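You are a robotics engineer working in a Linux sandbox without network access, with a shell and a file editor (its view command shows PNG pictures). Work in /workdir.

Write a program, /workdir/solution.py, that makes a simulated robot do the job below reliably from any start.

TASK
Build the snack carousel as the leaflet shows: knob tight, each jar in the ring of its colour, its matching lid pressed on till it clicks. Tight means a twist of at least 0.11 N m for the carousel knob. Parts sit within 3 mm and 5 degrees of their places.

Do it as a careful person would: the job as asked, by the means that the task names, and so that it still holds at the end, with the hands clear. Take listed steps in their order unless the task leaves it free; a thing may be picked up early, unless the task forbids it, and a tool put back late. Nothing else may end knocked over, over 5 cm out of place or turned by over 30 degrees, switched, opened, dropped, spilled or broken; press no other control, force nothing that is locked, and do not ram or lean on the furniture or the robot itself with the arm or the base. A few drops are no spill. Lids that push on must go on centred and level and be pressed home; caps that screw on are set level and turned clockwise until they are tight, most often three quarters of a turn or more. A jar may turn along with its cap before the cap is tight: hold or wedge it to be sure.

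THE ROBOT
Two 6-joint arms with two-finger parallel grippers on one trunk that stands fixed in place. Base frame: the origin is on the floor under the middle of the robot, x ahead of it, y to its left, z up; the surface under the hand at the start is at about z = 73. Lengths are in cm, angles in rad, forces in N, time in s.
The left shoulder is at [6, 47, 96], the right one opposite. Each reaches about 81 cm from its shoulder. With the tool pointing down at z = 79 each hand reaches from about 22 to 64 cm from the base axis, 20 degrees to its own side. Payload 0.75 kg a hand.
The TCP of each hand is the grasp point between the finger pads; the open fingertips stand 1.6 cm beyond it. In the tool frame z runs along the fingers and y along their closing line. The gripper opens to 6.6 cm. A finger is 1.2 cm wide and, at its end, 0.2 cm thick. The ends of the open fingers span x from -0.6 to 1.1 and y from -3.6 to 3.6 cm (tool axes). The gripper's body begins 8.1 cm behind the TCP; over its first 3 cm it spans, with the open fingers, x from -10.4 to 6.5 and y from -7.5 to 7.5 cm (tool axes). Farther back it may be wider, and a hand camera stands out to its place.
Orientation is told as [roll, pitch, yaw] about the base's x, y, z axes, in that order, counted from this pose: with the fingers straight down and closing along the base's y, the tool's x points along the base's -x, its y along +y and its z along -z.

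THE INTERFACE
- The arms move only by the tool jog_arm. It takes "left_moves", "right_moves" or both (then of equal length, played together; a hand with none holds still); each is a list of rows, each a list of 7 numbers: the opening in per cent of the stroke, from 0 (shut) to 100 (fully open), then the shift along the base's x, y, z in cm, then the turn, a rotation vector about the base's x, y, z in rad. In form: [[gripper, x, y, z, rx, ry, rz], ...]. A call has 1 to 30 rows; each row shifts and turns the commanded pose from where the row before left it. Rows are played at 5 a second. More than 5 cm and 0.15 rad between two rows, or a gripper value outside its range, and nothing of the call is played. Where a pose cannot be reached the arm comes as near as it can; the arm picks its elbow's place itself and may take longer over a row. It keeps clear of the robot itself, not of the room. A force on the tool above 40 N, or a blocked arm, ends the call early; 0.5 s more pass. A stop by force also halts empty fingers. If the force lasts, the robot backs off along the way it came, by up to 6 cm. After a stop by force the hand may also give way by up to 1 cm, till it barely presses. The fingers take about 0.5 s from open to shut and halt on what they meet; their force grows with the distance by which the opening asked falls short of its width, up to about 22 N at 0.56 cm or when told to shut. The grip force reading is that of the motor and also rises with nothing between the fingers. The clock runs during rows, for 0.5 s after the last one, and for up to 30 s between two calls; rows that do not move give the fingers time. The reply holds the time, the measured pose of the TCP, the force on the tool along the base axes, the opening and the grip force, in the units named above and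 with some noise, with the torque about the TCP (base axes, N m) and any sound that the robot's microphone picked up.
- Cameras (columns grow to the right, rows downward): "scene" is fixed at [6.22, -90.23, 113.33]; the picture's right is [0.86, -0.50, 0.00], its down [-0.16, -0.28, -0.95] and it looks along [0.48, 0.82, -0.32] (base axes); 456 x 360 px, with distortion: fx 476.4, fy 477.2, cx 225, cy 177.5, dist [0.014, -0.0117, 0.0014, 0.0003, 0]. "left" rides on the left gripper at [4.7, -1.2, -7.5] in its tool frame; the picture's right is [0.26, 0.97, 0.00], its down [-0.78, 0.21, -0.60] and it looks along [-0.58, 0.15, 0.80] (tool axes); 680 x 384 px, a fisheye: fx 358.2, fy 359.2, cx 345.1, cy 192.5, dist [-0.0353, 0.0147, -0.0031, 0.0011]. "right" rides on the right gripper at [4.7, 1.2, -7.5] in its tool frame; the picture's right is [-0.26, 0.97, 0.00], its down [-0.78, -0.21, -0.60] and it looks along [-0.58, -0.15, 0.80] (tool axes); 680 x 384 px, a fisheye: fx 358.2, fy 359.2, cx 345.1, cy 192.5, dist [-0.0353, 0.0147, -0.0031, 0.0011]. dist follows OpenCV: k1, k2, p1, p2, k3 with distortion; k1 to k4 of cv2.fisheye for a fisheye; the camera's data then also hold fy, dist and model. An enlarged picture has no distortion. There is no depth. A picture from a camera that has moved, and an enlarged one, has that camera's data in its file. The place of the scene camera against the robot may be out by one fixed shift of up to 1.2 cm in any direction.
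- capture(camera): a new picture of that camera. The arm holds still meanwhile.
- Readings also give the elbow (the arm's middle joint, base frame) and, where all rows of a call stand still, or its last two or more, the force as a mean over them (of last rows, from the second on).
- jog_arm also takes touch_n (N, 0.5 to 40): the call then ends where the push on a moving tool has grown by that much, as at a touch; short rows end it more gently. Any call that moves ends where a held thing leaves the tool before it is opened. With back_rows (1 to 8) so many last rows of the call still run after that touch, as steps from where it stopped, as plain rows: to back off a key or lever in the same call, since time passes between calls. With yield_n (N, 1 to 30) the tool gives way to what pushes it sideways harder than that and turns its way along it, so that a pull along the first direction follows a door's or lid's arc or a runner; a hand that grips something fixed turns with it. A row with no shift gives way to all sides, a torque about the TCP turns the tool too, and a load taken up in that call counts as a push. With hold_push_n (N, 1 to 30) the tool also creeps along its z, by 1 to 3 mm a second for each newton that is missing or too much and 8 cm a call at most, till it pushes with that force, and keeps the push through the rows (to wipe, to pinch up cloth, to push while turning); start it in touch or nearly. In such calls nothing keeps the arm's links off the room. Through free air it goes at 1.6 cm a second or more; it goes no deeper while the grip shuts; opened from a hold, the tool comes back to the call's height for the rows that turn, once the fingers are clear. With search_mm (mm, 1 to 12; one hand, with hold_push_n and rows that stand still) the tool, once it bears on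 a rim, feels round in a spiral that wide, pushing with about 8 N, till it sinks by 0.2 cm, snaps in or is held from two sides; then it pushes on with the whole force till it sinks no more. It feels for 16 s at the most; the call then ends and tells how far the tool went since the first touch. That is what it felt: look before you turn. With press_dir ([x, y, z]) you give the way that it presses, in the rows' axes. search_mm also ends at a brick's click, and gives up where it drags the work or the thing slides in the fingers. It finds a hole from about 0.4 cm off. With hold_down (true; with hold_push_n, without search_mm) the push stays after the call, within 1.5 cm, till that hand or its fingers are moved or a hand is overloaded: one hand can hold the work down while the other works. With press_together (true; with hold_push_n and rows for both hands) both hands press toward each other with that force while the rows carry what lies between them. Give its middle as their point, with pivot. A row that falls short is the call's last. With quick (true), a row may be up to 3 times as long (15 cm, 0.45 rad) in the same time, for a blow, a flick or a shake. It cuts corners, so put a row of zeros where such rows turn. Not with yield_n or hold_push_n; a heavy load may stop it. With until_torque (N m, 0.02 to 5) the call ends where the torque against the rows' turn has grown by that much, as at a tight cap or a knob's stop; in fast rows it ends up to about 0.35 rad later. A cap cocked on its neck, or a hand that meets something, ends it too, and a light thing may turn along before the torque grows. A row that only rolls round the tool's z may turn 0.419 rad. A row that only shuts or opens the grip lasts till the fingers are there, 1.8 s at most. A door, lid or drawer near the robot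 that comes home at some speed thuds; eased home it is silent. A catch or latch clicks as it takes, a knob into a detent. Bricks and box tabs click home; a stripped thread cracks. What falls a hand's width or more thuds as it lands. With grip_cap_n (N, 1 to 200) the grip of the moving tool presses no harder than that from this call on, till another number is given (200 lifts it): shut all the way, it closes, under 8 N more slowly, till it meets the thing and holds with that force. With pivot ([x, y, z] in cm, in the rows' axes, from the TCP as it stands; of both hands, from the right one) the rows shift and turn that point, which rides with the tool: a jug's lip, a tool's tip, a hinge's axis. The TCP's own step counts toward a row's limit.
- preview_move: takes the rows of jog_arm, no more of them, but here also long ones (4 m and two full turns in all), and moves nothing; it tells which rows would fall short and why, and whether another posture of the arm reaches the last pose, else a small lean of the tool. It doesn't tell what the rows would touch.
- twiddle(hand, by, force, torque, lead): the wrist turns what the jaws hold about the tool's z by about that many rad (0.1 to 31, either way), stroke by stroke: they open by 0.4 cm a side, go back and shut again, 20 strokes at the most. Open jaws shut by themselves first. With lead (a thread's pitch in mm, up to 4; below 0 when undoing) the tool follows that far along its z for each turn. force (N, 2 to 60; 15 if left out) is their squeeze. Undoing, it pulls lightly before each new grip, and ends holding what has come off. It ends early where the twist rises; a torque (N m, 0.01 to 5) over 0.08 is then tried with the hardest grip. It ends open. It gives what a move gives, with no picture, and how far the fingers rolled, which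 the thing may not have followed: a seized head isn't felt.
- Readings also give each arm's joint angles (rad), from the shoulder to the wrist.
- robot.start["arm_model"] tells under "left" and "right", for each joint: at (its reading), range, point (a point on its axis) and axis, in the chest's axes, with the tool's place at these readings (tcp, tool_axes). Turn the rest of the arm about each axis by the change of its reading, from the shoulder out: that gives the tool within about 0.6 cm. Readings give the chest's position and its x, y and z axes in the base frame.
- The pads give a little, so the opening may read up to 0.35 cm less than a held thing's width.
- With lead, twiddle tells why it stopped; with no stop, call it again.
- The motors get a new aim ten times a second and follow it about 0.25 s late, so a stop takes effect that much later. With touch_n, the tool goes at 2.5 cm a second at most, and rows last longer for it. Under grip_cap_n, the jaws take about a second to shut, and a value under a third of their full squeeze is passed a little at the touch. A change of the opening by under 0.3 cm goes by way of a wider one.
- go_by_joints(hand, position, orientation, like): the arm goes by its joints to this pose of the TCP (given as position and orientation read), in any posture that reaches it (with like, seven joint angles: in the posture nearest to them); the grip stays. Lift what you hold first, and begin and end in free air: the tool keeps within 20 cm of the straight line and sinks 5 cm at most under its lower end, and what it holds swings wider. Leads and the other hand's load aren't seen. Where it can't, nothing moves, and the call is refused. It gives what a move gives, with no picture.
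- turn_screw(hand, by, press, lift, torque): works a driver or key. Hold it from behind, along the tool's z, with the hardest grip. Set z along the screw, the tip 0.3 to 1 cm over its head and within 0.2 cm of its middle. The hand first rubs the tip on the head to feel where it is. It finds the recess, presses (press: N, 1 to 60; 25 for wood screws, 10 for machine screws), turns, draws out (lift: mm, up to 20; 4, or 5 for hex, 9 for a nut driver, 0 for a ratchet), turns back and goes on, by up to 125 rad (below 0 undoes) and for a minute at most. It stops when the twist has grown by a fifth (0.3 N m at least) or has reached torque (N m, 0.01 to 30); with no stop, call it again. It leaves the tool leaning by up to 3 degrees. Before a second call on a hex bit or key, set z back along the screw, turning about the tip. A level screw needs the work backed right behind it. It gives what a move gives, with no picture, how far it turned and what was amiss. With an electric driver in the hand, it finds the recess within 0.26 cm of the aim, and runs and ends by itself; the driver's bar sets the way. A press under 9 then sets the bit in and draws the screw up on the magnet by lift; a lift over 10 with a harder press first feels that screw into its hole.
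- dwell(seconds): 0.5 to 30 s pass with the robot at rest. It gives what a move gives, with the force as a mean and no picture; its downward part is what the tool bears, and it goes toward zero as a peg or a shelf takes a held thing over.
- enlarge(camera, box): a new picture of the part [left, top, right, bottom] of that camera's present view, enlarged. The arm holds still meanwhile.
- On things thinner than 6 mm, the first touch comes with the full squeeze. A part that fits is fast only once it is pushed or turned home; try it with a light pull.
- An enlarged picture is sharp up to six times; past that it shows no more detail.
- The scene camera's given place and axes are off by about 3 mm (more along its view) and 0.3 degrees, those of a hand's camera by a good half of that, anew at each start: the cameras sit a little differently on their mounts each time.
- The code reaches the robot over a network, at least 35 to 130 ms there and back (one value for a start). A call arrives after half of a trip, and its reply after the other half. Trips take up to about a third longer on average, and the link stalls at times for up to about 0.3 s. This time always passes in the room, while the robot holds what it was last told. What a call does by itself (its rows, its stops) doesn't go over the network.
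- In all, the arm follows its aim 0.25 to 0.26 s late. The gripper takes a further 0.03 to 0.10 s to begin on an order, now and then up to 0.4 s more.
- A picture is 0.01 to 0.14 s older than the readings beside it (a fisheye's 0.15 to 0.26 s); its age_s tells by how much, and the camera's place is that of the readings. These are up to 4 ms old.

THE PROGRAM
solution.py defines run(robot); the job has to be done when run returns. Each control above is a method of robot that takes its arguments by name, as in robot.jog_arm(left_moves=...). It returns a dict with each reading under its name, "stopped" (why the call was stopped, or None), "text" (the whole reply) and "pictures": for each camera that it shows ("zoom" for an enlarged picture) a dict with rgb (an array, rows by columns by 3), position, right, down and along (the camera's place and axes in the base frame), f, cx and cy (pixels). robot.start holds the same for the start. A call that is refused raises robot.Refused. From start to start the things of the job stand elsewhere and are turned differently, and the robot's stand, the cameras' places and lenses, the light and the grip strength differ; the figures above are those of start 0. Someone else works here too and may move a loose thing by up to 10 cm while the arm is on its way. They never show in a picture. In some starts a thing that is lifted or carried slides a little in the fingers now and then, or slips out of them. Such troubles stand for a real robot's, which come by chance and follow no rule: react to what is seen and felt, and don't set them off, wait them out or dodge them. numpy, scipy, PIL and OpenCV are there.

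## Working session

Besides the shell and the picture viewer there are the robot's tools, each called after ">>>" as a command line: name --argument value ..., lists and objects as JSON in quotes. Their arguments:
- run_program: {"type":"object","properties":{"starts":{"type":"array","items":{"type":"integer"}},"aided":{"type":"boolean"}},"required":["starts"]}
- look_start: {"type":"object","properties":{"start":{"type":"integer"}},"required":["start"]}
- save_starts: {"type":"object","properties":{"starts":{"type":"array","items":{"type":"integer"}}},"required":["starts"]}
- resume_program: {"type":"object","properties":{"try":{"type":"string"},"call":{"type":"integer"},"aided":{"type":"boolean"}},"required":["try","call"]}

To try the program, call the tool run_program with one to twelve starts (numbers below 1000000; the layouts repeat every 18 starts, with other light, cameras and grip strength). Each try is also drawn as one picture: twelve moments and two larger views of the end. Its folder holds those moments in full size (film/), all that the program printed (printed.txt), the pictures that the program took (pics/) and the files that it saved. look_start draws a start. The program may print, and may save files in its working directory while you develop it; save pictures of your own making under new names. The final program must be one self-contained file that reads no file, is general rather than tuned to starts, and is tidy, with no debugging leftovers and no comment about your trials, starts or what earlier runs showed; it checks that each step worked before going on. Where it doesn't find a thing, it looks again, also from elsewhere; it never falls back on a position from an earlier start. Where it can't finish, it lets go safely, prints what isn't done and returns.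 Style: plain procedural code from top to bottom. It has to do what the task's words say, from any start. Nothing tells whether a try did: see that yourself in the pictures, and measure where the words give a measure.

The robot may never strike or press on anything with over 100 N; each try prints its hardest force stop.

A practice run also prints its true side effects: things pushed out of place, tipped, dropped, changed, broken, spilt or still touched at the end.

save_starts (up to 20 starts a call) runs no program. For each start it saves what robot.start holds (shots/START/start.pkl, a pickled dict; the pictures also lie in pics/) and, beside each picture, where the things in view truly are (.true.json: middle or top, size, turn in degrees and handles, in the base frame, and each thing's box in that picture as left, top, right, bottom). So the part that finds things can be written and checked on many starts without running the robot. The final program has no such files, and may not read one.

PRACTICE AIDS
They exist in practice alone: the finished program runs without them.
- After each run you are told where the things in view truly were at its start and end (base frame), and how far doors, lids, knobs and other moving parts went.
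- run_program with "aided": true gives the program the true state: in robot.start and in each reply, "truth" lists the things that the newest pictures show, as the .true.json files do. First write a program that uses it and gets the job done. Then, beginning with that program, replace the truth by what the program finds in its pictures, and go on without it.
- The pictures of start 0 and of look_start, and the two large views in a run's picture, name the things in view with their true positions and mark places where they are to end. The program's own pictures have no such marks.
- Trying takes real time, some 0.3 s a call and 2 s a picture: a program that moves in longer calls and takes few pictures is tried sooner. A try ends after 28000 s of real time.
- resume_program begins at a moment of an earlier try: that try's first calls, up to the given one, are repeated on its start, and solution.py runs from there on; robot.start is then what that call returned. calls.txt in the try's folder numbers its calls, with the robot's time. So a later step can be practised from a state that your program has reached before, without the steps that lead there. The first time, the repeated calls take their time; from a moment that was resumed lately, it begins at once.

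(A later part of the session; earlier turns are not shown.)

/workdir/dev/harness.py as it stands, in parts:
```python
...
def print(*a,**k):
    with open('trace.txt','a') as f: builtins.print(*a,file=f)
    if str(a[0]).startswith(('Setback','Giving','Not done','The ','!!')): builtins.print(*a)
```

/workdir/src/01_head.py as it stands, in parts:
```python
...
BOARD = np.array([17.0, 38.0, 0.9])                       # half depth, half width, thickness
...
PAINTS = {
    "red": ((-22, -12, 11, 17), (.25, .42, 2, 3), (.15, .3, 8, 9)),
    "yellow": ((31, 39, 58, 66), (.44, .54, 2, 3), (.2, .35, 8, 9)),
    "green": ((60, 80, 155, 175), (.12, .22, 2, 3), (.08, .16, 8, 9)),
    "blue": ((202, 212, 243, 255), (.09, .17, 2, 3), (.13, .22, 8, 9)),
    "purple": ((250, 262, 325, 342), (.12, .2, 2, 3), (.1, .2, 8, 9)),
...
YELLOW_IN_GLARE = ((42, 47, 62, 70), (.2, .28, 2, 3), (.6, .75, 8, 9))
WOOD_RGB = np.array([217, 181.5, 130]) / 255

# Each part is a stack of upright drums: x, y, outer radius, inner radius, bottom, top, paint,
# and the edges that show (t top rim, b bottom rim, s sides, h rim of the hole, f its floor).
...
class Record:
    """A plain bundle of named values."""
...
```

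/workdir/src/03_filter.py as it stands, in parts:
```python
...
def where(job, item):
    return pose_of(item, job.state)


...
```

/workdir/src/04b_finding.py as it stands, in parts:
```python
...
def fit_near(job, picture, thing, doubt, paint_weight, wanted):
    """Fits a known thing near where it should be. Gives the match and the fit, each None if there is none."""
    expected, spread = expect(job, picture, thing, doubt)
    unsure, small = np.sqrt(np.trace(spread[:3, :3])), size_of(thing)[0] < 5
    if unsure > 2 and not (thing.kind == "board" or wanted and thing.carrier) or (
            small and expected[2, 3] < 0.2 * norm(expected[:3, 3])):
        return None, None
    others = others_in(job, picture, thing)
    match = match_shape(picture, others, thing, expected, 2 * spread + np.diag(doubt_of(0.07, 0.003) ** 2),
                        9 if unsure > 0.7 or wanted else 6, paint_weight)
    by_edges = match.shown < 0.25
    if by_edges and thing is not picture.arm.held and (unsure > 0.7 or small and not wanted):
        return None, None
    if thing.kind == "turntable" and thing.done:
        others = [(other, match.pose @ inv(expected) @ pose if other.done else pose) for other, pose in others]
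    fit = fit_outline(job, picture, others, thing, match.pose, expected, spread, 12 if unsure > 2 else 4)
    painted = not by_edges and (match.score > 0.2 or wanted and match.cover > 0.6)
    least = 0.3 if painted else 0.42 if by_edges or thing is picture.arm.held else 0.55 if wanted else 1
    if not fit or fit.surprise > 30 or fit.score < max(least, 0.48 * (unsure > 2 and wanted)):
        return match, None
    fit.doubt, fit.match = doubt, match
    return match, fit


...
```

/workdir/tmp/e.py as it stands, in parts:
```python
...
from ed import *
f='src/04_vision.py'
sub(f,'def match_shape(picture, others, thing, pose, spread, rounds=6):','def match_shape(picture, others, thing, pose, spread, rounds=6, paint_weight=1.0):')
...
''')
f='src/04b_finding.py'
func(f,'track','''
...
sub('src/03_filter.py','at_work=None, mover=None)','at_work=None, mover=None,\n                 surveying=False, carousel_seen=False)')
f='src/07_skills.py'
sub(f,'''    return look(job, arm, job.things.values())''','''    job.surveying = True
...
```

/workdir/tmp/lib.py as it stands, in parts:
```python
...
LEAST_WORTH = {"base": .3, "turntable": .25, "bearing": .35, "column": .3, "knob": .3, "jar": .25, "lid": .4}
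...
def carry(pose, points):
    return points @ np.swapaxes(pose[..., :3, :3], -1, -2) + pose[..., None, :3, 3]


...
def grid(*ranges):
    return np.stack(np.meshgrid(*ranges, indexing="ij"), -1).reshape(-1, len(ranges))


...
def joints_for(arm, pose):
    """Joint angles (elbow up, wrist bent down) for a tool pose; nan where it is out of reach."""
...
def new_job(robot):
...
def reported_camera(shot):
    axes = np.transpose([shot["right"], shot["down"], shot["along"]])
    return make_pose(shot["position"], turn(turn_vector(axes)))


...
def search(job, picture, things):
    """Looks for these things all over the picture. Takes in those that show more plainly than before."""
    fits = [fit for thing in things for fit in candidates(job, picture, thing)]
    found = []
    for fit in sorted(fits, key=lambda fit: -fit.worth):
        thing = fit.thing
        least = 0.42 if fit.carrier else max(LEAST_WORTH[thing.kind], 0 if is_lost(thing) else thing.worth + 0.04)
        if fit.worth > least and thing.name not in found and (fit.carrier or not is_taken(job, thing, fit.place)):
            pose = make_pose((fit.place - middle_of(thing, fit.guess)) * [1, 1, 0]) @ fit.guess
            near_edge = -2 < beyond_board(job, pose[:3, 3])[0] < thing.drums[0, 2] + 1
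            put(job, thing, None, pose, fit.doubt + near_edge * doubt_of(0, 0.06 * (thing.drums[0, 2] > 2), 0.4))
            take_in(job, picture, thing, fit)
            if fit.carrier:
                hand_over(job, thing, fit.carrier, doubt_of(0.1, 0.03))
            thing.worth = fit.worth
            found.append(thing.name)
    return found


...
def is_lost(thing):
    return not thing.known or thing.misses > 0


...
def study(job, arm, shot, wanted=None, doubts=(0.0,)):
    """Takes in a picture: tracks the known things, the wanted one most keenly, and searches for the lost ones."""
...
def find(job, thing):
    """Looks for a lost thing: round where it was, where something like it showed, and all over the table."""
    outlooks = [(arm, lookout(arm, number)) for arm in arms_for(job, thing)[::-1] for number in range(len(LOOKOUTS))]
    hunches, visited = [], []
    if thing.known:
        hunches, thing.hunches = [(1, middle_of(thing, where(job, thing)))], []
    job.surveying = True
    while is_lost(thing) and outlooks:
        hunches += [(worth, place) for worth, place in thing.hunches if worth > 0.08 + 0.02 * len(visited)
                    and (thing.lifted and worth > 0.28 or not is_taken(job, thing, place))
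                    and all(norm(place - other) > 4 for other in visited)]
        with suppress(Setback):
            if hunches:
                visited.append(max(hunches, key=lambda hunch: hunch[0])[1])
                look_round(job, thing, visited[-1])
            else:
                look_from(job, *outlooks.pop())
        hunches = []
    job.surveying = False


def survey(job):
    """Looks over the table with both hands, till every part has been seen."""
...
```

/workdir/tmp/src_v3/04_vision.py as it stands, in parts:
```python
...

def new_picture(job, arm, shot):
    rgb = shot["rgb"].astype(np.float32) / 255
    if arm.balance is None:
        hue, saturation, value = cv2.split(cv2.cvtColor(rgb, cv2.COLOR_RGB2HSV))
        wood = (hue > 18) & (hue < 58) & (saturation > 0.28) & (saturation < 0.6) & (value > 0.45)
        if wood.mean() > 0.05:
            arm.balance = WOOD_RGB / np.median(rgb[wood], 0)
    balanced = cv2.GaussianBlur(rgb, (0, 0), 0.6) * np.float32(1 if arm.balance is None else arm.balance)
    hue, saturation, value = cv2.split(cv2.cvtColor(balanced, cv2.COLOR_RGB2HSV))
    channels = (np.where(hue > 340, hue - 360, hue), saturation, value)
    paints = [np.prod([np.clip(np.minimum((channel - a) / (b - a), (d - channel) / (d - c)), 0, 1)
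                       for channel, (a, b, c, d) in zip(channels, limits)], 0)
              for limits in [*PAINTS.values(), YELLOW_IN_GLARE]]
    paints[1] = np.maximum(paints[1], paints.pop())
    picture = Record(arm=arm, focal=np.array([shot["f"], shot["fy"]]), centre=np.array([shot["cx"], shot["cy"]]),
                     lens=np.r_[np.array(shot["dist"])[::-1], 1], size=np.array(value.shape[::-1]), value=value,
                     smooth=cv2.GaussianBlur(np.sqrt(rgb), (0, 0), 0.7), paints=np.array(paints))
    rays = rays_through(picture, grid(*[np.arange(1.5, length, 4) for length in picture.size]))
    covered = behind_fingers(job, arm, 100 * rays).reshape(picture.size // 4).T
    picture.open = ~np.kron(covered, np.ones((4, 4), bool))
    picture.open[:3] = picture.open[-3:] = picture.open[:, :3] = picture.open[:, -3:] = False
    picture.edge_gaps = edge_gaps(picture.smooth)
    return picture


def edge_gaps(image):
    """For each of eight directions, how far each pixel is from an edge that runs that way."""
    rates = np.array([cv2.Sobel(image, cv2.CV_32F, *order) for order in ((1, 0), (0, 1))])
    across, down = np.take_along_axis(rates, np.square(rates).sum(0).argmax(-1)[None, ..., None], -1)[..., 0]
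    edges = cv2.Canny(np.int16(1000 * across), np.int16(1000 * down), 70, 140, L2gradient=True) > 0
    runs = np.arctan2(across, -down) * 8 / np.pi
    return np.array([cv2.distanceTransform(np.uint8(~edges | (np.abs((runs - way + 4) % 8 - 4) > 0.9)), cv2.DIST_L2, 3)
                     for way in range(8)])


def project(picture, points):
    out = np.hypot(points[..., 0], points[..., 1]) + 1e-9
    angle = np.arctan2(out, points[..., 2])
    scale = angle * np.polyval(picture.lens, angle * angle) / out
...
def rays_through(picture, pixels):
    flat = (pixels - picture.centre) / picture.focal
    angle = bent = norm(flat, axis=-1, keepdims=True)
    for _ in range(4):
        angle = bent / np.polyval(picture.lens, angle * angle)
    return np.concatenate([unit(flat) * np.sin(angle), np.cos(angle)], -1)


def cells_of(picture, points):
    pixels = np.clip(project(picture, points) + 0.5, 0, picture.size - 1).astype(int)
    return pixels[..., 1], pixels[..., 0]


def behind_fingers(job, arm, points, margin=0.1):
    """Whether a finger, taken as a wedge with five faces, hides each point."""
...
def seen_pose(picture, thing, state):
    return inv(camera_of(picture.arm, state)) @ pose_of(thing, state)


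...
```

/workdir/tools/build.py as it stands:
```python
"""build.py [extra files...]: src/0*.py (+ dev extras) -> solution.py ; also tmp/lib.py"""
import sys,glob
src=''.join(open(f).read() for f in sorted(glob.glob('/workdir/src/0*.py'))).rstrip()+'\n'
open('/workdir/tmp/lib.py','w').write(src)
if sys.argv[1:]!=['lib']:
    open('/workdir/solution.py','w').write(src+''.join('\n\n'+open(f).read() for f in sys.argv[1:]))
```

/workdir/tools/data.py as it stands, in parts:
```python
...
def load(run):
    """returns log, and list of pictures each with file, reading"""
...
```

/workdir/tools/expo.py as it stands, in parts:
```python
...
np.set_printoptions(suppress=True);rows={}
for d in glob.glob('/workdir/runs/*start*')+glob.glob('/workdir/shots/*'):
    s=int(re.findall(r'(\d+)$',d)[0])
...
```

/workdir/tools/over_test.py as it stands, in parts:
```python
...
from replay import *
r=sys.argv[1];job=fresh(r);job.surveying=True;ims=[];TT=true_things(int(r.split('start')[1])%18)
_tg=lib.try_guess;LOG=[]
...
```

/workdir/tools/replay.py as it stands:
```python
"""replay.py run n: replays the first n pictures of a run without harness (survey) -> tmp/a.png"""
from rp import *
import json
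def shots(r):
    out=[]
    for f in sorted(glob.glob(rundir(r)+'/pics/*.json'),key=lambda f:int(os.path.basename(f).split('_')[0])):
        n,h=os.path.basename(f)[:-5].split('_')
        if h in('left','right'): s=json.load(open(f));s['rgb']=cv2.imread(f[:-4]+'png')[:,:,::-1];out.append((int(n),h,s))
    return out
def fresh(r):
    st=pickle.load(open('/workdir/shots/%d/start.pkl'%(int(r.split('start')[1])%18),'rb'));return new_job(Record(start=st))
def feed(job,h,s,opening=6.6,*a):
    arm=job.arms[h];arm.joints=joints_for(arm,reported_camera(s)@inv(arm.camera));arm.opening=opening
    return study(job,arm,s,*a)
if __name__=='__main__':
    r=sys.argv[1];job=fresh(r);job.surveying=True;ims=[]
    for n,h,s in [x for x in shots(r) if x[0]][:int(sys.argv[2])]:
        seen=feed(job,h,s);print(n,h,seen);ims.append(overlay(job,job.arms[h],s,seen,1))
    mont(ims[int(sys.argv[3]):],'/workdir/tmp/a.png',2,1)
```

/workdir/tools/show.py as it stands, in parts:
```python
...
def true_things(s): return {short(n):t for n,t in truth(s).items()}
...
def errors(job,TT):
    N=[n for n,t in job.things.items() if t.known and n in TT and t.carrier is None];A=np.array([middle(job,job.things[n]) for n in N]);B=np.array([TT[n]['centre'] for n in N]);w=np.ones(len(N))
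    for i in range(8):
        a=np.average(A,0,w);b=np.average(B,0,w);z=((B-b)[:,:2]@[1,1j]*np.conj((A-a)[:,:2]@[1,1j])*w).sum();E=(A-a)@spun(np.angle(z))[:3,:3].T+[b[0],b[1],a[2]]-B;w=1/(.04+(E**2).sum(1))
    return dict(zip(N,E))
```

View /workdir/tmp/a.png

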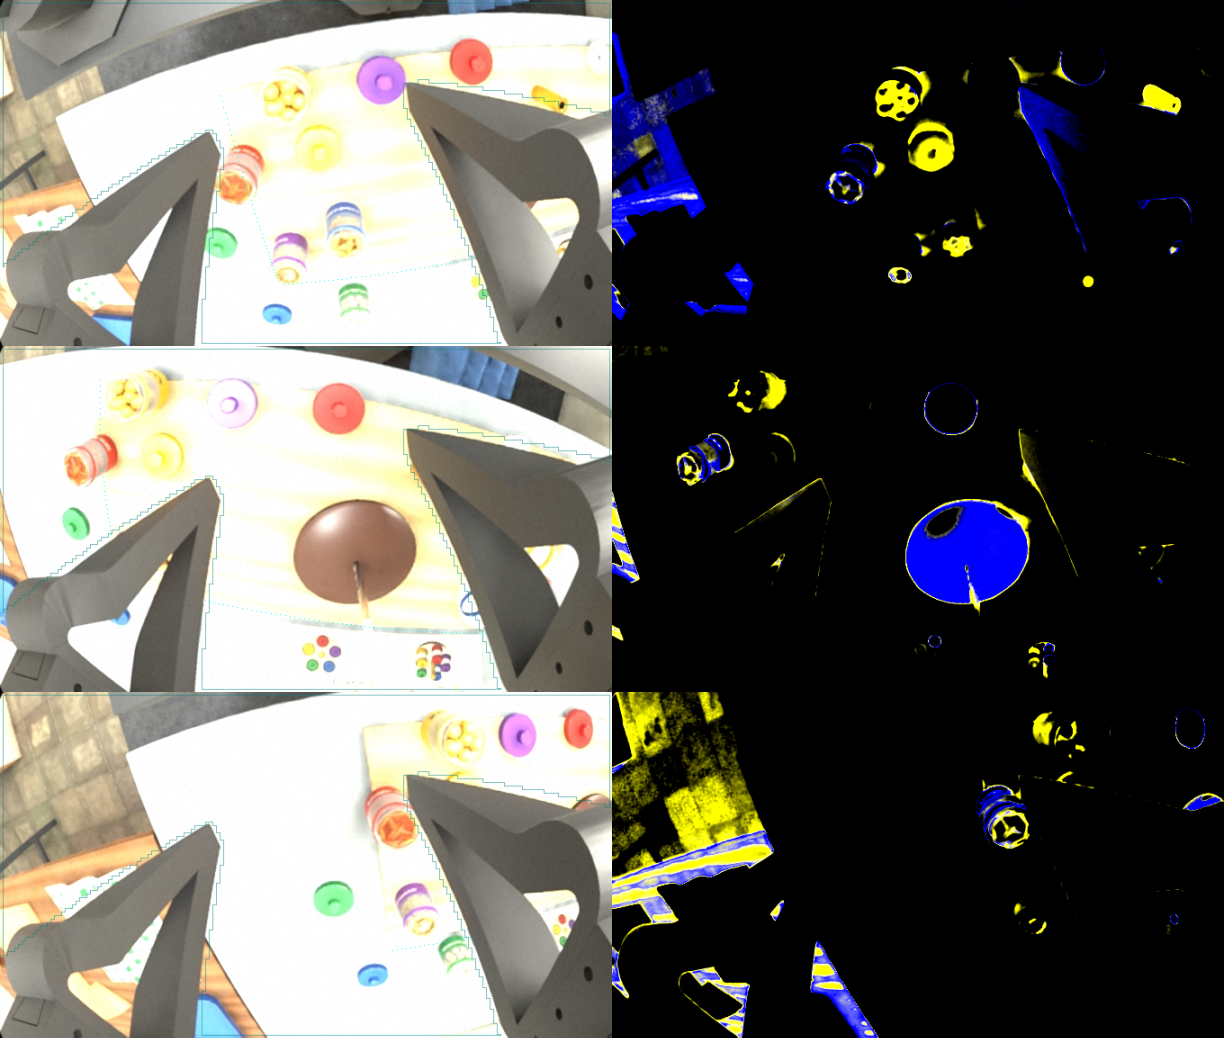

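```bash
cd /workdir && rm -rf tmp/src_v4 && cp -r src tmp/src_v4 && sed -n 1,60p src/03_filter.py && python3 - <<'E'
p='src/04_vision.py';s=open(p).read()
a=s.index('def new_picture');b=s.index('def edge_gaps')
s=s[:a]+'''def new_picture(job, arm, shot):
    rgb = shot["rgb"].astype(np.float32) / 255
    picture = Record(arm=arm, focal=np.array([shot["f"], shot["fy"]]), centre=np.array([shot["cx"], shot["cy"]]),
                     lens=np.r_[np.array(shot["dist"])[::-1], 1], size=np.array(rgb.shape[1::-1]),
                     smooth=cv2.GaussianBlur(np.sqrt(rgb), (0, 0), 0.7))
    picture.edge_gaps = edge_gaps(picture.smooth)
    rays = rays_through(picture, grid(*[np.arange(1.5, length, 4) for length in picture.size]))
    covered = behind_fingers(job, arm, 100 * rays).reshape(picture.size // 4).T
    picture.open = ~np.kron(covered, np.ones((4, 4), bool))
    picture.open[:3] = picture.open[-3:] = picture.open[:, :3] = picture.open[:, -3:] = False
    if arm.balance is None:
        arm.balance = balance_of(job, picture, rgb)
    picture.paints, picture.value = paints_in(cv2.GaussianBlur(rgb, (0, 0), 0.6) * np.float32(arm.balance))
    return picture


def balance_of(job, picture, rgb):
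    """The gains that give the board its true colour, unless it is too bright to show any."""
    spots = grid(np.linspace(-1, 1, 50), np.linspace(-1, 1, 100), [0]) * BOARD
    cells = cells_of(picture, carry(seen_pose(picture, job.things["board"], job.state), spots))
    colours = rgb[cells][picture.open[cells]]
    hue, saturation, value = cv2.cvtColor(rgb, cv2.COLOR_RGB2HSV)[cells][picture.open[cells]].T
    wood = (hue > 22) & (hue < 58) & (saturation > 0.28) & (saturation < 0.6) & (value > 0.3)
    return WOOD_RGB / np.median(colours[wood], 0) if wood.sum() > 0.15 * len(wood) else GAINS_IN_GLARE


def paints_in(rgb):
    """How well each pixel agrees with each paint, and how bright it is."""
    hue, saturation, value = cv2.split(cv2.cvtColor(rgb, cv2.COLOR_RGB2HSV))
    channels = (np.where(hue > 340, hue - 360, hue), saturation, value)
    paints = [np.prod([np.clip(np.minimum((channel - a) / (b - a), (d - channel) / (d - c)), 0, 1)
                       for channel, (a, b, c, d) in zip(channels, limits)], 0)
              for limits in [*PAINTS.values(), YELLOW_IN_GLARE]]
    paints[1] = np.maximum(paints[1], paints.pop())
    return np.array(paints), value


'''+s[b:]
open(p,'w').write(s)
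p='src/01_head.py';s=open(p).read()
s=s.replace("WOOD_RGB = np.array([217, 181.5, 130]) / 255\n","WOOD_RGB = np.array([217, 181.5, 130]) / 255\nGAINS_IN_GLARE = np.array([0.85, 0.76, 0.72])             # an overexposed picture loses its red first\n")
open(p,'w').write(s)
E
python3 tools/build.py lib; cd tools; export OMP_NUM_THREADS=1; python3 over_test.py 042_start2008 10 -v
```

```text
# -------------------------------------------------------------- the filter
# The state holds each arm's errors and each thing's pose on its carrier: the room (None), a
# hand or another thing. Functions of the state also take a stack of states.

def new_job(robot):
    job = Record(robot=robot, arms={}, things={}, heard="", at_work=None, mover=None, surveying=False,
                 carousel_seen=False, leaflet=make_pose([BOARD[0] + 1.5, 2, 0]), leaflet_votes=0)
    size = 0
    for name, sign in (("left", -1), ("right", 1)):
        model = robot.start["arm_model"][name]
        tool, camera = reported_tool(robot.start, name), reported_camera(robot.start["pictures"][name])
        job.arms[name] = Record(
            name=name, kind="arm", sign=sign, slot=np.arange(size, size + len(ARM_DOUBT)),
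            shoulder=np.add(model["point"][1], robot.start["chest position"]),
            limits=np.array(model["range"])[JOINTS], command=make_pose(tool[:3, 3] + 0.8 * UP, TOOL_DOWN),
            sense=np.zeros(6), grip=100, held=None, burden=0.0, balance=None, camera_shifts=[],
            camera=make_pose(CAMERA_PLACE * [1, sign, 1], (inv(tool) @ camera)[:3, :3]))
        size += len(ARM_DOUBT)
    names = ["board", "base", "turntable"] + [f"{c} {kind}" for kind in ("lid", "jar") for c in COLOURS]
    for name in names + ["bearing", "column", "knob"]:
        colour, _, kind = name.rpartition(" ")
        shape = SHAPES.get(kind, [])
        *pinch, width = GRIPS.get(kind, [0])
        job.things[name] = Record(
            name=name, kind=kind, colour=colour, slot=np.arange(size, size + 6), anchor=np.eye(4),
            carrier=None, known=False, resting=False, lifted=False, done=False, misses=0, worth=0, setbacks=0,
            drums=np.array([drum[:6] for drum in shape]), edges=[drum[7] for drum in shape],
            paints=[colour if drum[6] == "own" else drum[6] for drum in shape], pinch=pinch, width=width,
            hunches=[], sides_tried=[])
        size += 6
    job.state, job.spread = np.zeros(size), np.zeros((size, size))
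    take_readings(job, robot.start)
    for arm in job.arms.values():
        arm.aim = arm.joints
        forget(job, arm.slot, ARM_DOUBT)
    put(job, job.things["board"], None, make_pose([44, 0, TABLE_HEIGHT + BOARD[2]]), doubt_of(6, 0, 0, 0.08))
    job.things["board"].resting = True
    return job


def reported_tool(reply, name):
    axes = Rotation.from_euler("xyz", reply[name + "_orientation"]).as_matrix() @ TOOL_DOWN
    return make_pose(reply[name + "_position"], axes)


def reported_camera(shot):
    axes = np.transpose([shot["right"], shot["down"], shot["along"]])
    return make_pose(shot["position"], turn(turn_vector(axes)))


def refine_joints(arm, tool):
    """A pose of the tool is read more finely than the joint angles are."""
    joints = joints_for(arm, tool)
    if np.abs(joints - arm.joints).max() < 0.02:
        arm.joints = joints


def take_readings(job, reply):
    for arm in job.arms.values():
        arm.joints = np.array(reply[arm.name + "_joint angles"])[JOINTS]
4 right  bal [0.85 0.76 0.72] []
6 right bo bal [0.85 0.76 0.72] []
9 right  bal [0.85 0.76 0.72] []
11 right  bal [0.85 0.76 0.72] []
14 right  bal [0.85 0.76 0.72] []
16 right  bal [0.85 0.76 0.72] []
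19 left bo bal [0.91 0.87 0.85] []
21 left  bal [0.91 0.87 0.85] []
24 left bo ba tu bal [0.91 0.87 0.85] [([43.0, 31.0], 0.03)]
27 left bo ba tu grja be kn co bal [0.91 0.87 0.85] [([29.0, 27.0], 0.07, 0.33, 0.17, 0.82), ([42.0, 30.0], 0.03), ([34.0, 4.0], 0.05)]
lost ['red lid', 'yellow lid', 'green lid', 'blue lid', 'purple lid', 'red jar', 'yellow jar', 'blue jar', 'purple jar']
{}
{'board': 0.0, 'base': 0.71, 'turntable': 0.48, 'red lid': 0.0, 'yellow lid': 0.0, 'green lid': 0.0, 'blue lid': 0.0, 'purple lid': 0.0, 'red jar': 0.0, 'yellow jar': 0.0, 'green jar': 0.53, 'blue jar': 0.0, 'purple jar': 0.0, 'bearing': 0.65, 'column': 0.47, 'knob': 0.5}
```

View /workdir/tmp/a.png

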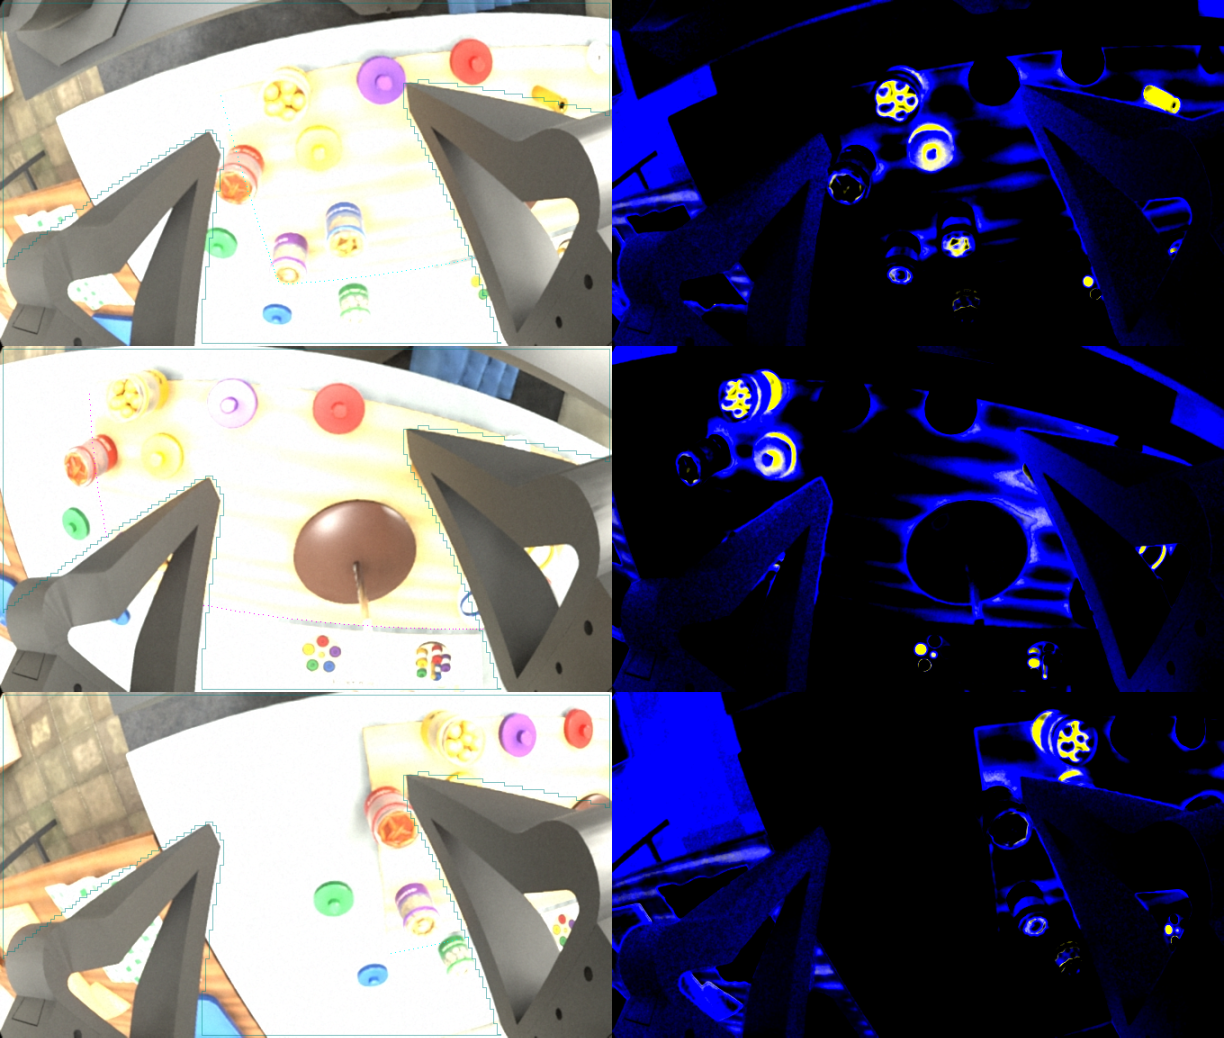

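```bash
cd /workdir/tools && export OMP_NUM_THREADS=1 && python3 - <<'E'
import cv2,numpy as np
im=cv2.imread('/workdir/runs/042_start2008/pics/006_right.png')[:,:,::-1]
for n,(x0,y0,x1,y1) in dict(table=(10,130,50,170),board=(240,110,320,250),board2=(250,250,320,290),lid=(165,105,195,140),base=(350,200,430,260),finger=(60,300,150,350)).items():
    print(n,np.percentile(im[y0:y1,x0:x1].reshape(-1,3),[10,50,90],axis=0).astype(int).tolist())
E
sed -i "s/^r=sys.argv\[1\];/if os.environ.get('G'): lib.GAINS_IN_GLARE=np.array(eval(os.environ['G']))\nr=sys.argv[1];/" over_test.py
for g in .85,.77,.67 .85,.76,.65; do (G=$g python3 over_test.py 042_start2008 10 > ../tmp/g$g.txt &) ; done; sleep 75; cat ../tmp/g.85*.txt
```

```text
table [[253, 253, 253], [255, 255, 255], [255, 255, 255]]
board [[253, 252, 239], [255, 255, 254], [255, 255, 255]]
board2 [[252, 253, 239], [255, 255, 253], [255, 255, 255]]
lid [[253, 252, 129], [255, 255, 180], [255, 255, 212]]
base [[143, 103, 81], [167, 121, 98], [201, 160, 141]]
finger [[129, 127, 120], [253, 254, 254], [255, 255, 255]]
4 right  bal [0.85 0.76 0.65] 
6 right bo bal [0.85 0.76 0.65] 
9 right  bal [0.85 0.76 0.65] 
11 right  bal [0.85 0.76 0.65] 
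14 right  bal [0.85 0.76 0.65] 
16 right  bal [0.85 0.76 0.65] 
19 left bo bal [0.9  0.87 0.85] 
21 left  bal [0.9  0.87 0.85] 
24 left bo ba tu bal [0.9  0.87 0.85] 
27 left bo ba tu grja be kn co bal [0.9  0.87 0.85] 
lost ['red lid', 'yellow lid', 'green lid', 'blue lid', 'purple lid', 'red jar', 'yellow jar', 'blue jar', 'purple jar']
{}
{'board': 0.0, 'base': 0.72, 'turntable': 0.48, 'red lid': 0.0, 'yellow lid': 0.0, 'green lid': 0.0, 'blue lid': 0.0, 'purple lid': 0.0, 'red jar': 0.0, 'yellow jar': 0.0, 'green jar': 0.54, 'blue jar': 0.0, 'purple jar': 0.0, 'bearing': 0.65, 'column': 0.46, 'knob': 0.51}
4 right  bal [0.85 0.77 0.67] 
6 right bo bal [0.85 0.77 0.67] 
9 right  bal [0.85 0.77 0.67] 
11 right  bal [0.85 0.77 0.67] 
14 right  bal [0.85 0.77 0.67] 
16 right  bal [0.85 0.77 0.67] 
19 left bo bal [0.91 0.87 0.85] 
21 left  bal [0.91 0.87 0.85] 
24 left bo ba tu bal [0.91 0.87 0.85] 
27 left bo ba tu grja be kn co bal [0.91 0.87 0.85] 
lost ['red lid', 'yellow lid', 'green lid', 'blue lid', 'purple lid', 'red jar', 'yellow jar', 'blue jar', 'purple jar']
{}
{'board': 0.0, 'base': 0.72, 'turntable': 0.48, 'red lid': 0.0, 'yellow lid': 0.0, 'green lid': 0.0, 'blue lid': 0.0, 'purple lid': 0.0, 'red jar': 0.0, 'yellow jar': 0.0, 'green jar': 0.54, 'blue jar': 0.0, 'purple jar': 0.0, 'bearing': 0.65, 'column': 0.47, 'knob': 0.51}
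```

```bash
cd /workdir/tools && export OMP_NUM_THREADS=1 && rm ../tmp/g.85*.txt; for g in .8,.8,.8 .82,.81,.76; do G=$g timeout 570 python3 over_test.py 042_start2008 70 -v > ../tmp/g$g.txt & done; wait; for f in ../tmp/g.8*.txt; do echo $f; grep -v "right  bal.*\[\]$" $f | grep -v "left" | sed 's/bal \[[^]]*\]//' | cut -c1-220; done
```

```text
../tmp/g.8,.8,.8.txt
lost ['green lid', 'blue lid', 'red jar', 'yellow jar', 'blue jar', 'purple jar']
{}
{'board': 0.0, 'base': 0.73, 'turntable': 0.51, 'red lid': 0.59, 'yellow lid': 0.59, 'green lid': 0.0, 'blue lid': 0.0, 'purple lid': 0.6, 'red jar': 0.0, 'yellow jar': 0.0, 'green jar': 0.57, 'blue jar': 0.0, 'purple ja
../tmp/g.82,.81,.76.txt
lost ['green lid', 'blue lid', 'red jar', 'yellow jar', 'blue jar', 'purple jar']
{}
{'board': 0.0, 'base': 0.73, 'turntable': 0.51, 'red lid': 0.59, 'yellow lid': 0.59, 'green lid': 0.0, 'blue lid': 0.0, 'purple lid': 0.6, 'red jar': 0.0, 'yellow jar': 0.0, 'green jar': 0.57, 'blue jar': 0.0, 'purple ja
```

```bash
cd /workdir && python3 - <<'E'
p='src/04b_finding.py';s=open(p).read()
s=s.replace('if unsure > 2 and not (thing.kind == "board" or wanted and thing.carrier) or (','if unsure > 2 and not (thing.kind in ("board", "base") or wanted and thing.carrier) or (')
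open(p,'w').write(s)
E
python3 tools/build.py lib; cd /workdir/tools && export OMP_NUM_THREADS=1 && for g in .8,.8,.8 .82,.81,.76; do G=$g timeout 570 python3 over_test.py 042_start2008 42 -v > ../tmp/g$g.txt & done; wait; for f in ../tmp/g.8*.txt; do echo $f; grep -v "right  bal.*\[\]$" $f | grep -v "left" | sed 's/bal \[[^]]*\]//' | cut -c1-320; done
```

```text
../tmp/g.8,.8,.8.txt
31 right ba tu grja co kn puli reli  [([35.0, -27.0], 0.17, 0.44, 0.38, 1.0), ([40.0, 30.0], 0.11), ([57.0, -27.0], 0.07), ([58.0, -28.0], 0.14), ([27.0, -18.0], 0.0), ([27.0, -18.0], 0.0)]
34 right ba reli grja  [([27.0, -30.0], 0.13), ([27.0, -30.0], 0.14), ([27.0, -6.0], 0.0), ([35.0, 0.0], 0.07)]
36 right ba reli puli  [([27.0, -29.0], 0.11, 0.56, 0.17, 0.97), ([27.0, -29.0], 0.11, 0.56, 0.17, 0.98), ([35.0, -27.0], 0.36, 0.79, 0.46, 0.99), ([34.0, 5.0], 0.08), ([54.0, -35.0], 0.07), ([55.0, -37.0], 0.11)]
39 right reli puli grja blli  [([35.0, -28.0], 0.13, 0.42, 0.31, 0.99), ([35.0, -28.0], 0.14, 0.44, 0.32, 1.0), ([51.0, -33.0], 0.0), ([51.0, -33.0], 0.0)]
41 right ba puli grja  [([35.0, -27.0], 0.28, 0.63, 0.45, 1.0), ([32.0, 7.0], 0.08, 0.42, 0.2, 0.99), ([51.0, -22.0], 0.09, 0.32, 0.28, 0.97), ([32.0, -36.0], 0.05), ([33.0, -37.0], 0.05)]
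44 right ba blli grli  [([27.0, -32.0], 0.13, 0.49, 0.26, 0.99), ([27.0, -32.0], 0.13, 0.48, 0.27, 0.99), ([50.0, -29.0], 0.12, 0.36, 0.34, 0.98), ([54.0, -39.0], 0.05), ([54.0, -39.0], 0.05), ([35.0, -27.0], 0.11, 0.3, 0.35, 1.0)]
48 right ba reli puli  [([35.0, -27.0], 0.2, 0.57, 0.35, 1.0), ([47.0, -24.0], 0.18, 0.56, 0.31, 0.98), ([34.0, -38.0], 0.05), ([34.0, -38.0], 0.05)]
52 right grli blli grja  [([58.0, -5.0], 0.08, 0.39, 0.06, 0.99), ([49.0, -29.0], 0.18, 0.52, 0.34, 0.95), ([53.0, -39.0], 0.05), ([54.0, -39.0], 0.11, 0.32, 0.35, 0.98), ([49.0, -28.0], 0.21, 0.53, 0.4, 0.96)]
54 right ba grli blli grja  [([49.0, -22.0], 0.19, 0.42, 0.46, 0.93), ([53.0, -32.0], 0.05), ([53.0, -32.0], 0.05), ([52.0, -34.0], 0.0), ([52.0, -34.0], 0.01)]
57 right ba grli blli grja  [([48.0, -26.0], 0.15, 0.57, 0.27, 0.99), ([52.0, -36.0], 0.05), ([52.0, -36.0], 0.05), ([47.0, 10.0], 0.04)]
59 right ba reli grli blli puli grja  [([27.0, -29.0], 0.1, 0.42, 0.24, 0.99), ([27.0, -29.0], 0.15, 0.43, 0.34, 0.99), ([55.0, -33.0], 0.04), ([36.0, -37.0], 0.0), ([37.0, -37.0], 0.0)]
62 right ba reli grli  [([28.0, -32.0], 0.18, 0.53, 0.34, 0.99), ([35.0, -27.0], 0.23, 0.59, 0.39, 1.0), ([38.0, 9.0], 0.15), ([33.0, 4.0], 0.07)]
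64 right reli grli blli puli grja co  [([35.0, -27.0], 0.24, 0.57, 0.41, 1.0), ([29.0, -30.0], 0.12, 0.48, 0.24, 1.0), ([51.0, -26.0], 0.15, 0.41, 0.37, 0.98), ([28.0, -13.0], 0.05)]
82 right bo blli grja  []
84 right blli grja  []
87 right bo grli blli grja  []
89 right reli blli puli grja  [([35.0, -28.0], 0.12, 0.38, 0.31, 0.99), ([35.0, -28.0], 0.12, 0.4, 0.31, 0.99), ([52.0, -31.0], 0.01)]
91 right ba yeli grli puli grja co  []
94 right ba grli blli  [([27.0, -32.0], 0.16, 0.53, 0.3, 0.99), ([27.0, -32.0], 0.15, 0.53, 0.29, 0.99), ([35.0, -27.0], 0.13, 0.37, 0.34, 1.0), ([50.0, -29.0], 0.1, 0.41, 0.25, 0.99), ([54.0, -39.0], 0.04), ([54.0, -39.0], 0.05)]
97 right ba reli yeli puli  []
101 right grli blli grja  []
103 right ba grli blli  []
105 right ba grli blli grja  []
108 right ba reli grli blli puli grja  []
110 right ba reli yeli grli  []
112 right reli yeli grli blli puli grja co  []
lost ['red jar', 'yellow jar', 'blue jar', 'purple jar']
{}
{'board': 0.0, 'base': 0.72, 'turntable': 0.48, 'red lid': 0.62, 'yellow lid': 0.58, 'green lid': 0.57, 'blue lid': 0.49, 'purple lid': 0.68, 'red jar': 0.0, 'yellow jar': 0.0, 'green jar': 0.55, 'blue jar': 0.0, 'purple jar': 0.0, 'bearing': 0.66, 'column': 0.43, 'knob': 0.51}
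../tmp/g.82,.81,.76.txt
31 right ba tu grja co kn puli reli  [([29.0, 29.0], 0.09, 0.45, 0.15, 0.97), ([35.0, -27.0], 0.19, 0.5, 0.38, 1.0), ([41.0, 32.0], 0.11), ([28.0, -13.0], 0.07, 0.36, 0.12, 1.0), ([28.0, -12.0], 0.06, 0.32, 0.14, 1.0)]
34 right ba reli grja  [([27.0, -29.0], 0.12), ([27.0, -30.0], 0.12), ([51.0, -30.0], 0.1, 0.31, 0.32, 0.96), ([27.0, -0.0], 0.07), ([35.0, -1.0], 0.09)]
36 right ba reli puli  [([35.0, -27.0], 0.27, 0.59, 0.45, 0.99), ([35.0, 3.0], 0.08), ([54.0, -36.0], 0.09), ([54.0, -37.0], 0.11), ([50.0, -30.0], 0.07)]
39 right reli puli grja  [([36.0, -28.0], 0.15, 0.49, 0.31, 1.0), ([53.0, -37.0], 0.04), ([52.0, -37.0], 0.02), ([52.0, -30.0], 0.05)]
41 right ba puli grja  [([35.0, -27.0], 0.27, 0.61, 0.45, 1.0), ([32.0, 7.0], 0.09, 0.46, 0.2, 0.99), ([32.0, -36.0], 0.07, 0.37, 0.1, 1.0), ([31.0, -37.0], 0.07, 0.37, 0.09, 1.0), ([51.0, -22.0], 0.1, 0.35, 0.28, 0.96)]
44 right ba grli  [([27.0, -32.0], 0.11, 0.45, 0.25, 0.99), ([27.0, -32.0], 0.12, 0.46, 0.27, 0.99), ([35.0, -27.0], 0.13, 0.39, 0.34, 1.0), ([50.0, -29.0], 0.11, 0.47, 0.23, 0.99), ([43.0, -8.0], 0.01)]
48 right ba puli  [([35.0, -27.0], 0.14, 0.4, 0.36, 1.0), ([47.0, -25.0], 0.2, 0.61, 0.33, 0.97), ([34.0, -38.0], 0.05), ([34.0, -38.0], 0.06), ([53.0, 18.0], 0.07)]
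52 right grli grja  [([57.0, -3.0], 0.08, 0.42, 0.06, 0.99), ([49.0, -29.0], 0.2, 0.55, 0.36, 0.95), ([54.0, -39.0], 0.09, 0.37, 0.23, 0.98), ([54.0, -40.0], 0.13, 0.46, 0.28, 0.98), ([49.0, -28.0], 0.23, 0.57, 0.4, 0.96)]
54 right ba grli  [([49.0, -22.0], 0.23, 0.51, 0.46, 0.9), ([53.0, -32.0], 0.12, 0.38, 0.31, 0.98), ([52.0, 8.0], 0.02), ([47.0, -30.0], 0.07)]
57 right ba grli grja  [([48.0, -25.0], 0.19, 0.62, 0.31, 0.99), ([52.0, -36.0], 0.06), ([48.0, -26.0], 0.15, 0.59, 0.25, 0.99), ([48.0, 11.0], 0.08)]
59 right ba reli grli puli grja  [([27.0, -29.0], 0.1, 0.43, 0.24, 0.99), ([27.0, -29.0], 0.16, 0.48, 0.34, 0.99), ([55.0, -33.0], 0.04), ([32.0, -36.0], 0.06), ([32.0, -36.0], 0.06), ([28.0, -27.0], 0.1, 0.32, 0.3, 1.0)]
62 right ba reli grli  [([28.0, -32.0], 0.17, 0.48, 0.34, 0.99), ([38.0, 8.0], 0.17), ([27.0, -7.0], 0.0), ([28.0, 9.0], 0.07), ([28.0, 10.0], 0.08)]
64 right reli grli puli grja co  [([28.0, -30.0], 0.08, 0.37, 0.21, 0.99), ([51.0, -26.0], 0.18, 0.5, 0.36, 0.98), ([28.0, -12.0], 0.07), ([28.0, -12.0], 0.07), ([55.0, -36.0], 0.05), ([56.0, -37.0], 0.09, 0.38, 0.25, 0.99)]
82 right bo grja  []
84 right grja  []
87 right bo grli grja  []
89 right reli puli grja  [([35.0, -28.0], 0.13, 0.41, 0.31, 0.99), ([51.0, -33.0], 0.0), ([51.0, -33.0], 0.01), ([35.0, -28.0], 0.14, 0.44, 0.31, 0.99), ([52.0, -30.0], 0.04)]
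91 right ba yeli grli puli grja co  []
94 right ba yeli grli  []
97 right ba yeli puli  []
101 right grli grja  []
103 right ba grli grja  []
105 right ba grli grja  []
108 right ba reli grli puli grja  []
110 right ba reli yeli grli  []
112 right reli yeli grli puli grja co  []
lost ['blue lid', 'red jar', 'yellow jar', 'blue jar', 'purple jar']
{}
{'board': 0.0, 'base': 0.72, 'turntable': 0.48, 'red lid': 0.62, 'yellow lid': 0.59, 'green lid': 0.57, 'blue lid': 0.0, 'purple lid': 0.67, 'red jar': 0.0, 'yellow jar': 0.0, 'green jar': 0.55, 'blue jar': 0.0, 'purple jar': 0.0, 'bearing': 0.66, 'column': 0.45, 'knob': 0.51}
```

```bash
cd /workdir && python3 - <<'E'
def sub(p,a,b):
    s=open(p).read();assert s.count(a)==1,(p,a);open(p,'w').write(s.replace(a,b))
sub('src/01_head.py',"GAINS_IN_GLARE = np.array([0.85, 0.76, 0.72])             # an overexposed picture loses its red first\n","GAIN_IN_GLARE = 0.8\n")
sub('src/04_vision.py','GAINS_IN_GLARE','GAIN_IN_GLARE')
sub('src/03_filter.py',"hunches=[], sides_tried=[])","hunches=[], sides_tried=[], least_worth=LEAST_WORTH.get(kind))")
sub('src/04b_finding.py',"max(LEAST_WORTH[thing.kind], 0 if","max(thing.least_worth, 0 if")
sub('src/07_skills.py',"""        hunches = []
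    job.surveying = False
""","""        hunches = []
    job.surveying = False
    if is_lost(thing):    # the next search makes do with a poorer sight of it
        thing.least_worth = max(0.8 * thing.least_worth, 0.5 * LEAST_WORTH[thing.kind])
""")
E
python3 tools/build.py; python3 tools/unused.py; awk 'length>120' solution.py | wc -l; cp tmp/solution_v4.py tmp/lib4.py
cat > tools/regress.py <<'E'
"""regress.py runs...: survey replay with the present code against v4"""
import sys,glob,os,json,pickle,cv2,numpy as np;sys.path[:0]=['/workdir/tools','/workdir/tmp']
import lib,lib4
from show import true_things,errors
np.set_printoptions(precision=2,suppress=True)
for r in sys.argv[1:]:
    d=glob.glob('/workdir/runs/*start'+r)[-1];st=pickle.load(open('/workdir/shots/%d/start.pkl'%(int(r)%18),'rb'));TT=true_things(int(r)%18);out=r
    for L in (lib4,lib):
        job=L.new_job(L.Record(start=st));job.surveying=True
        for f in sorted(glob.glob(d+'/pics/*t.json'),key=lambda f:int(os.path.basename(f).split('_')[0]))[2:12]:
            n,h=os.path.basename(f)[:-5].split('_');s=json.load(open(f));s['rgb']=cv2.imread(f[:-4]+'png')[:,:,::-1]
            arm=job.arms[h];arm.joints=L.joints_for(arm,L.reported_camera(s)@np.linalg.inv(arm.camera));arm.opening=6.6;L.study(job,arm,s)
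        E=errors(job,TT);e=np.linalg.norm(list(E.values()),axis=1)
        out+=f" | {job.arms['left'].balance}{job.arms['right'].balance} lost {[t.name for t in job.things.values() if L.is_lost(t)]} w{np.mean([t.worth for t in job.things.values()]):.3f} e{np.median(e):.2f}/{e.max():.2f}"
    print(out,flush=True)
E
cd tools; export OMP_NUM_THREADS=1; timeout 560 python3 regress.py 2000 2001 2002 2003 2004 2005 2006 2007 1000 1001 1013 > ../tmp/rA.txt 2>&1 & timeout 560 python3 regress.py 2009 2010 2011 2012 2013 2014 2015 2016 2017 1014 20001 > ../tmp/rB.txt 2>&1; wait; cat ../tmp/rA.txt ../tmp/rB.txt
```

```text
undefined fit_all setback
undefined withdraw setback
undefined build setback
0
2000 | [0.92 0.91 0.88][0.95 0.95 0.94] lost [] w0.497 e0.09/0.34 | [0.91 0.89 0.87][0.93 0.91 0.92] lost [] w0.496 e0.09/0.34
2001 | [0.99 0.91 0.9 ][1.   0.97 0.96] lost ['column'] w0.498 e0.12/0.63 | [0.98 0.9  0.9 ][0.97 0.93 0.9 ] lost ['column'] w0.497 e0.10/0.60
2002 | [1.07 1.04 0.99][1.07 1.04 0.99] lost ['green lid', 'yellow jar'] w0.453 e0.09/0.15 | [1.08 1.06 1.02][1.04 0.99 0.93] lost ['green lid', 'yellow jar'] w0.454 e0.09/0.16
2003 | [1.1  1.12 1.16][1.09 1.09 1.09] lost ['blue jar'] w0.514 e0.09/0.23 | [1.1  1.12 1.16][1.08 1.07 1.08] lost ['blue jar'] w0.515 e0.10/0.23
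2004 | [1.16 1.13 1.07][1.06 1.06 1.03] lost ['purple lid', 'blue jar'] w0.420 e0.10/0.16 | [1.16 1.12 1.07][1.04 1.04 1.01] lost ['purple lid', 'blue jar'] w0.426 e0.10/0.17
2005 | [1.06 1.06 1.07][0.93 0.94 0.93] lost ['red lid'] w0.484 e0.09/0.18 | [1.06 1.06 1.07][0.92 0.92 0.91] lost ['red lid'] w0.487 e0.09/0.18
2006 | [1.2  1.18 1.24][1.11 1.11 1.12] lost ['green lid', 'yellow jar'] w0.482 e0.09/0.20 | [1.21 1.19 1.25][1.07 1.06 1.07] lost ['green lid', 'yellow jar'] w0.479 e0.08/0.21
2007 | [1.15 1.14 1.19][1.06 1.09 1.14] lost ['blue jar'] w0.510 e0.08/0.49 | [1.16 1.15 1.2 ][1.05 1.09 1.13] lost ['blue jar'] w0.512 e0.10/0.51
2009 | [1.02 1.   0.99][1.02 1.04 1.07] lost [] w0.510 e0.10/0.28 | [1.02 0.99 0.98][1.   1.01 1.05] lost [] w0.512 e0.09/0.28
2010 | [1.08 1.05 1.09][1.15 1.15 1.18] lost [] w0.503 e0.12/0.22 | [1.09 1.06 1.1 ][1.12 1.12 1.15] lost [] w0.506 e0.12/0.23
2011 | [0.97 0.93 0.92][1.22 1.09 1.09] lost ['purple jar'] w0.493 e0.09/0.15 | [0.97 0.93 0.91][1.19 1.05 1.03] lost ['purple jar'] w0.492 e0.09/0.15
2012 | [1.01 1.   1.03][1.07 1.06 1.07] lost [] w0.495 e0.08/0.20 | [1.01 1.01 1.05][1.04 1.01 1.02] lost [] w0.499 e0.09/0.20
2013 | [0.98 0.98 1.06][1.03 1.06 1.14] lost [] w0.531 e0.09/0.18 | [0.98 0.98 1.06][1.01 1.04 1.11] lost [] w0.532 e0.09/0.18
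2014 | [0.99 0.99 1.01][0.98 1.03 1.07] lost [] w0.498 e0.10/0.20 | [0.99 0.98 1.  ][0.97 1.02 1.05] lost [] w0.496 e0.09/0.21
2015 | [1.04 1.03 1.02][1.15 1.19 1.23] lost ['red lid'] w0.434 e0.08/0.19 | [1.05 1.03 1.03][1.1  1.14 1.17] lost ['red lid', 'red jar'] w0.423 e0.09/0.20
2016 | [0.96 0.96 0.94][1.08 1.07 1.06] lost [] w0.549 e0.09/0.20 | [0.97 0.97 0.95][1.06 1.05 1.03] lost [] w0.551 e0.10/0.19
```

```bash
cd /workdir/tools && export OMP_NUM_THREADS=1; python3 - <<'E'
import sys,glob,os,json,pickle,cv2,re,numpy as np;sys.path[:0]=['/workdir/tools','/workdir/tmp']
from lib import *
rows=[];done=set()
for d in sorted(glob.glob('/workdir/runs/0[234]*start*')):
    r=int(d.split('start')[1])
    fs=sorted(glob.glob(d+'/pics/*t.json'),key=lambda f:int(os.path.basename(f).split('_')[0]))[2:12]
    if r in done or len(fs)<10 or int(os.path.basename(fs[0]).split('_')[0])>6: continue
    done.add(r);job=new_job(Record(start=pickle.load(open('/workdir/shots/%d/start.pkl'%(r%18),'rb'))))
    for h in('left','right'):
        f=[x for x in fs if h in os.path.basename(x)]
        if not f: continue
        f=f[0];s=json.load(open(f));s['rgb']=cv2.imread(f[:-4]+'png')[:,:,::-1];arm=job.arms[h];arm.joints=joints_for(arm,reported_camera(s)@inv(arm.camera))
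        p=new_picture(job,arm,s);rgb=np.float32(s['rgb'])/255
        spots=grid(np.linspace(-1,1,50),np.linspace(-1,1,100),[0])*BOARD;c=cells_of(p,carry(seen_pose(p,job.things['board'],job.state),spots))
        H,S,V=cv2.cvtColor(rgb,cv2.COLOR_RGB2HSV)[c][p.open[c]].T;w=(H>22)&(H<58)&(S>.28)&(S<.6)&(V>.3)
        rows.append((round(w.mean(),2),r,h,len(w),*np.round([np.median(x[w]) for x in(H,S,V)],2).tolist()))
print(len(rows))
for x in sorted(rows)[:8]: print(*[round(v,2) if isinstance(v,float) else v for v in x])
print(np.percentile([x[4:] for x in rows],[0,5,50,95,100],axis=0).round(2).tolist())
E
```

```text
142
0.02 2008 right 2182 48.48 0.43 0.99
0.15 14 left 1104 43.02 0.33 0.81
0.19 4 right 2204 41.84 0.31 0.92
0.21 12 left 1103 35.48 0.4 0.8
0.25 4 left 1105 38.03 0.32 0.89
0.27 2011 right 2161 50.94 0.31 0.71
0.3 203759 right 2204 40.75 0.33 0.84
0.37 1009 left 2211 36.3 0.35 0.89
[[28.33, 0.31, 0.6], [33.47, 0.33, 0.71], [37.5, 0.38, 0.84], [42.5, 0.44, 0.95], [50.94, 0.49, 0.99]]
```

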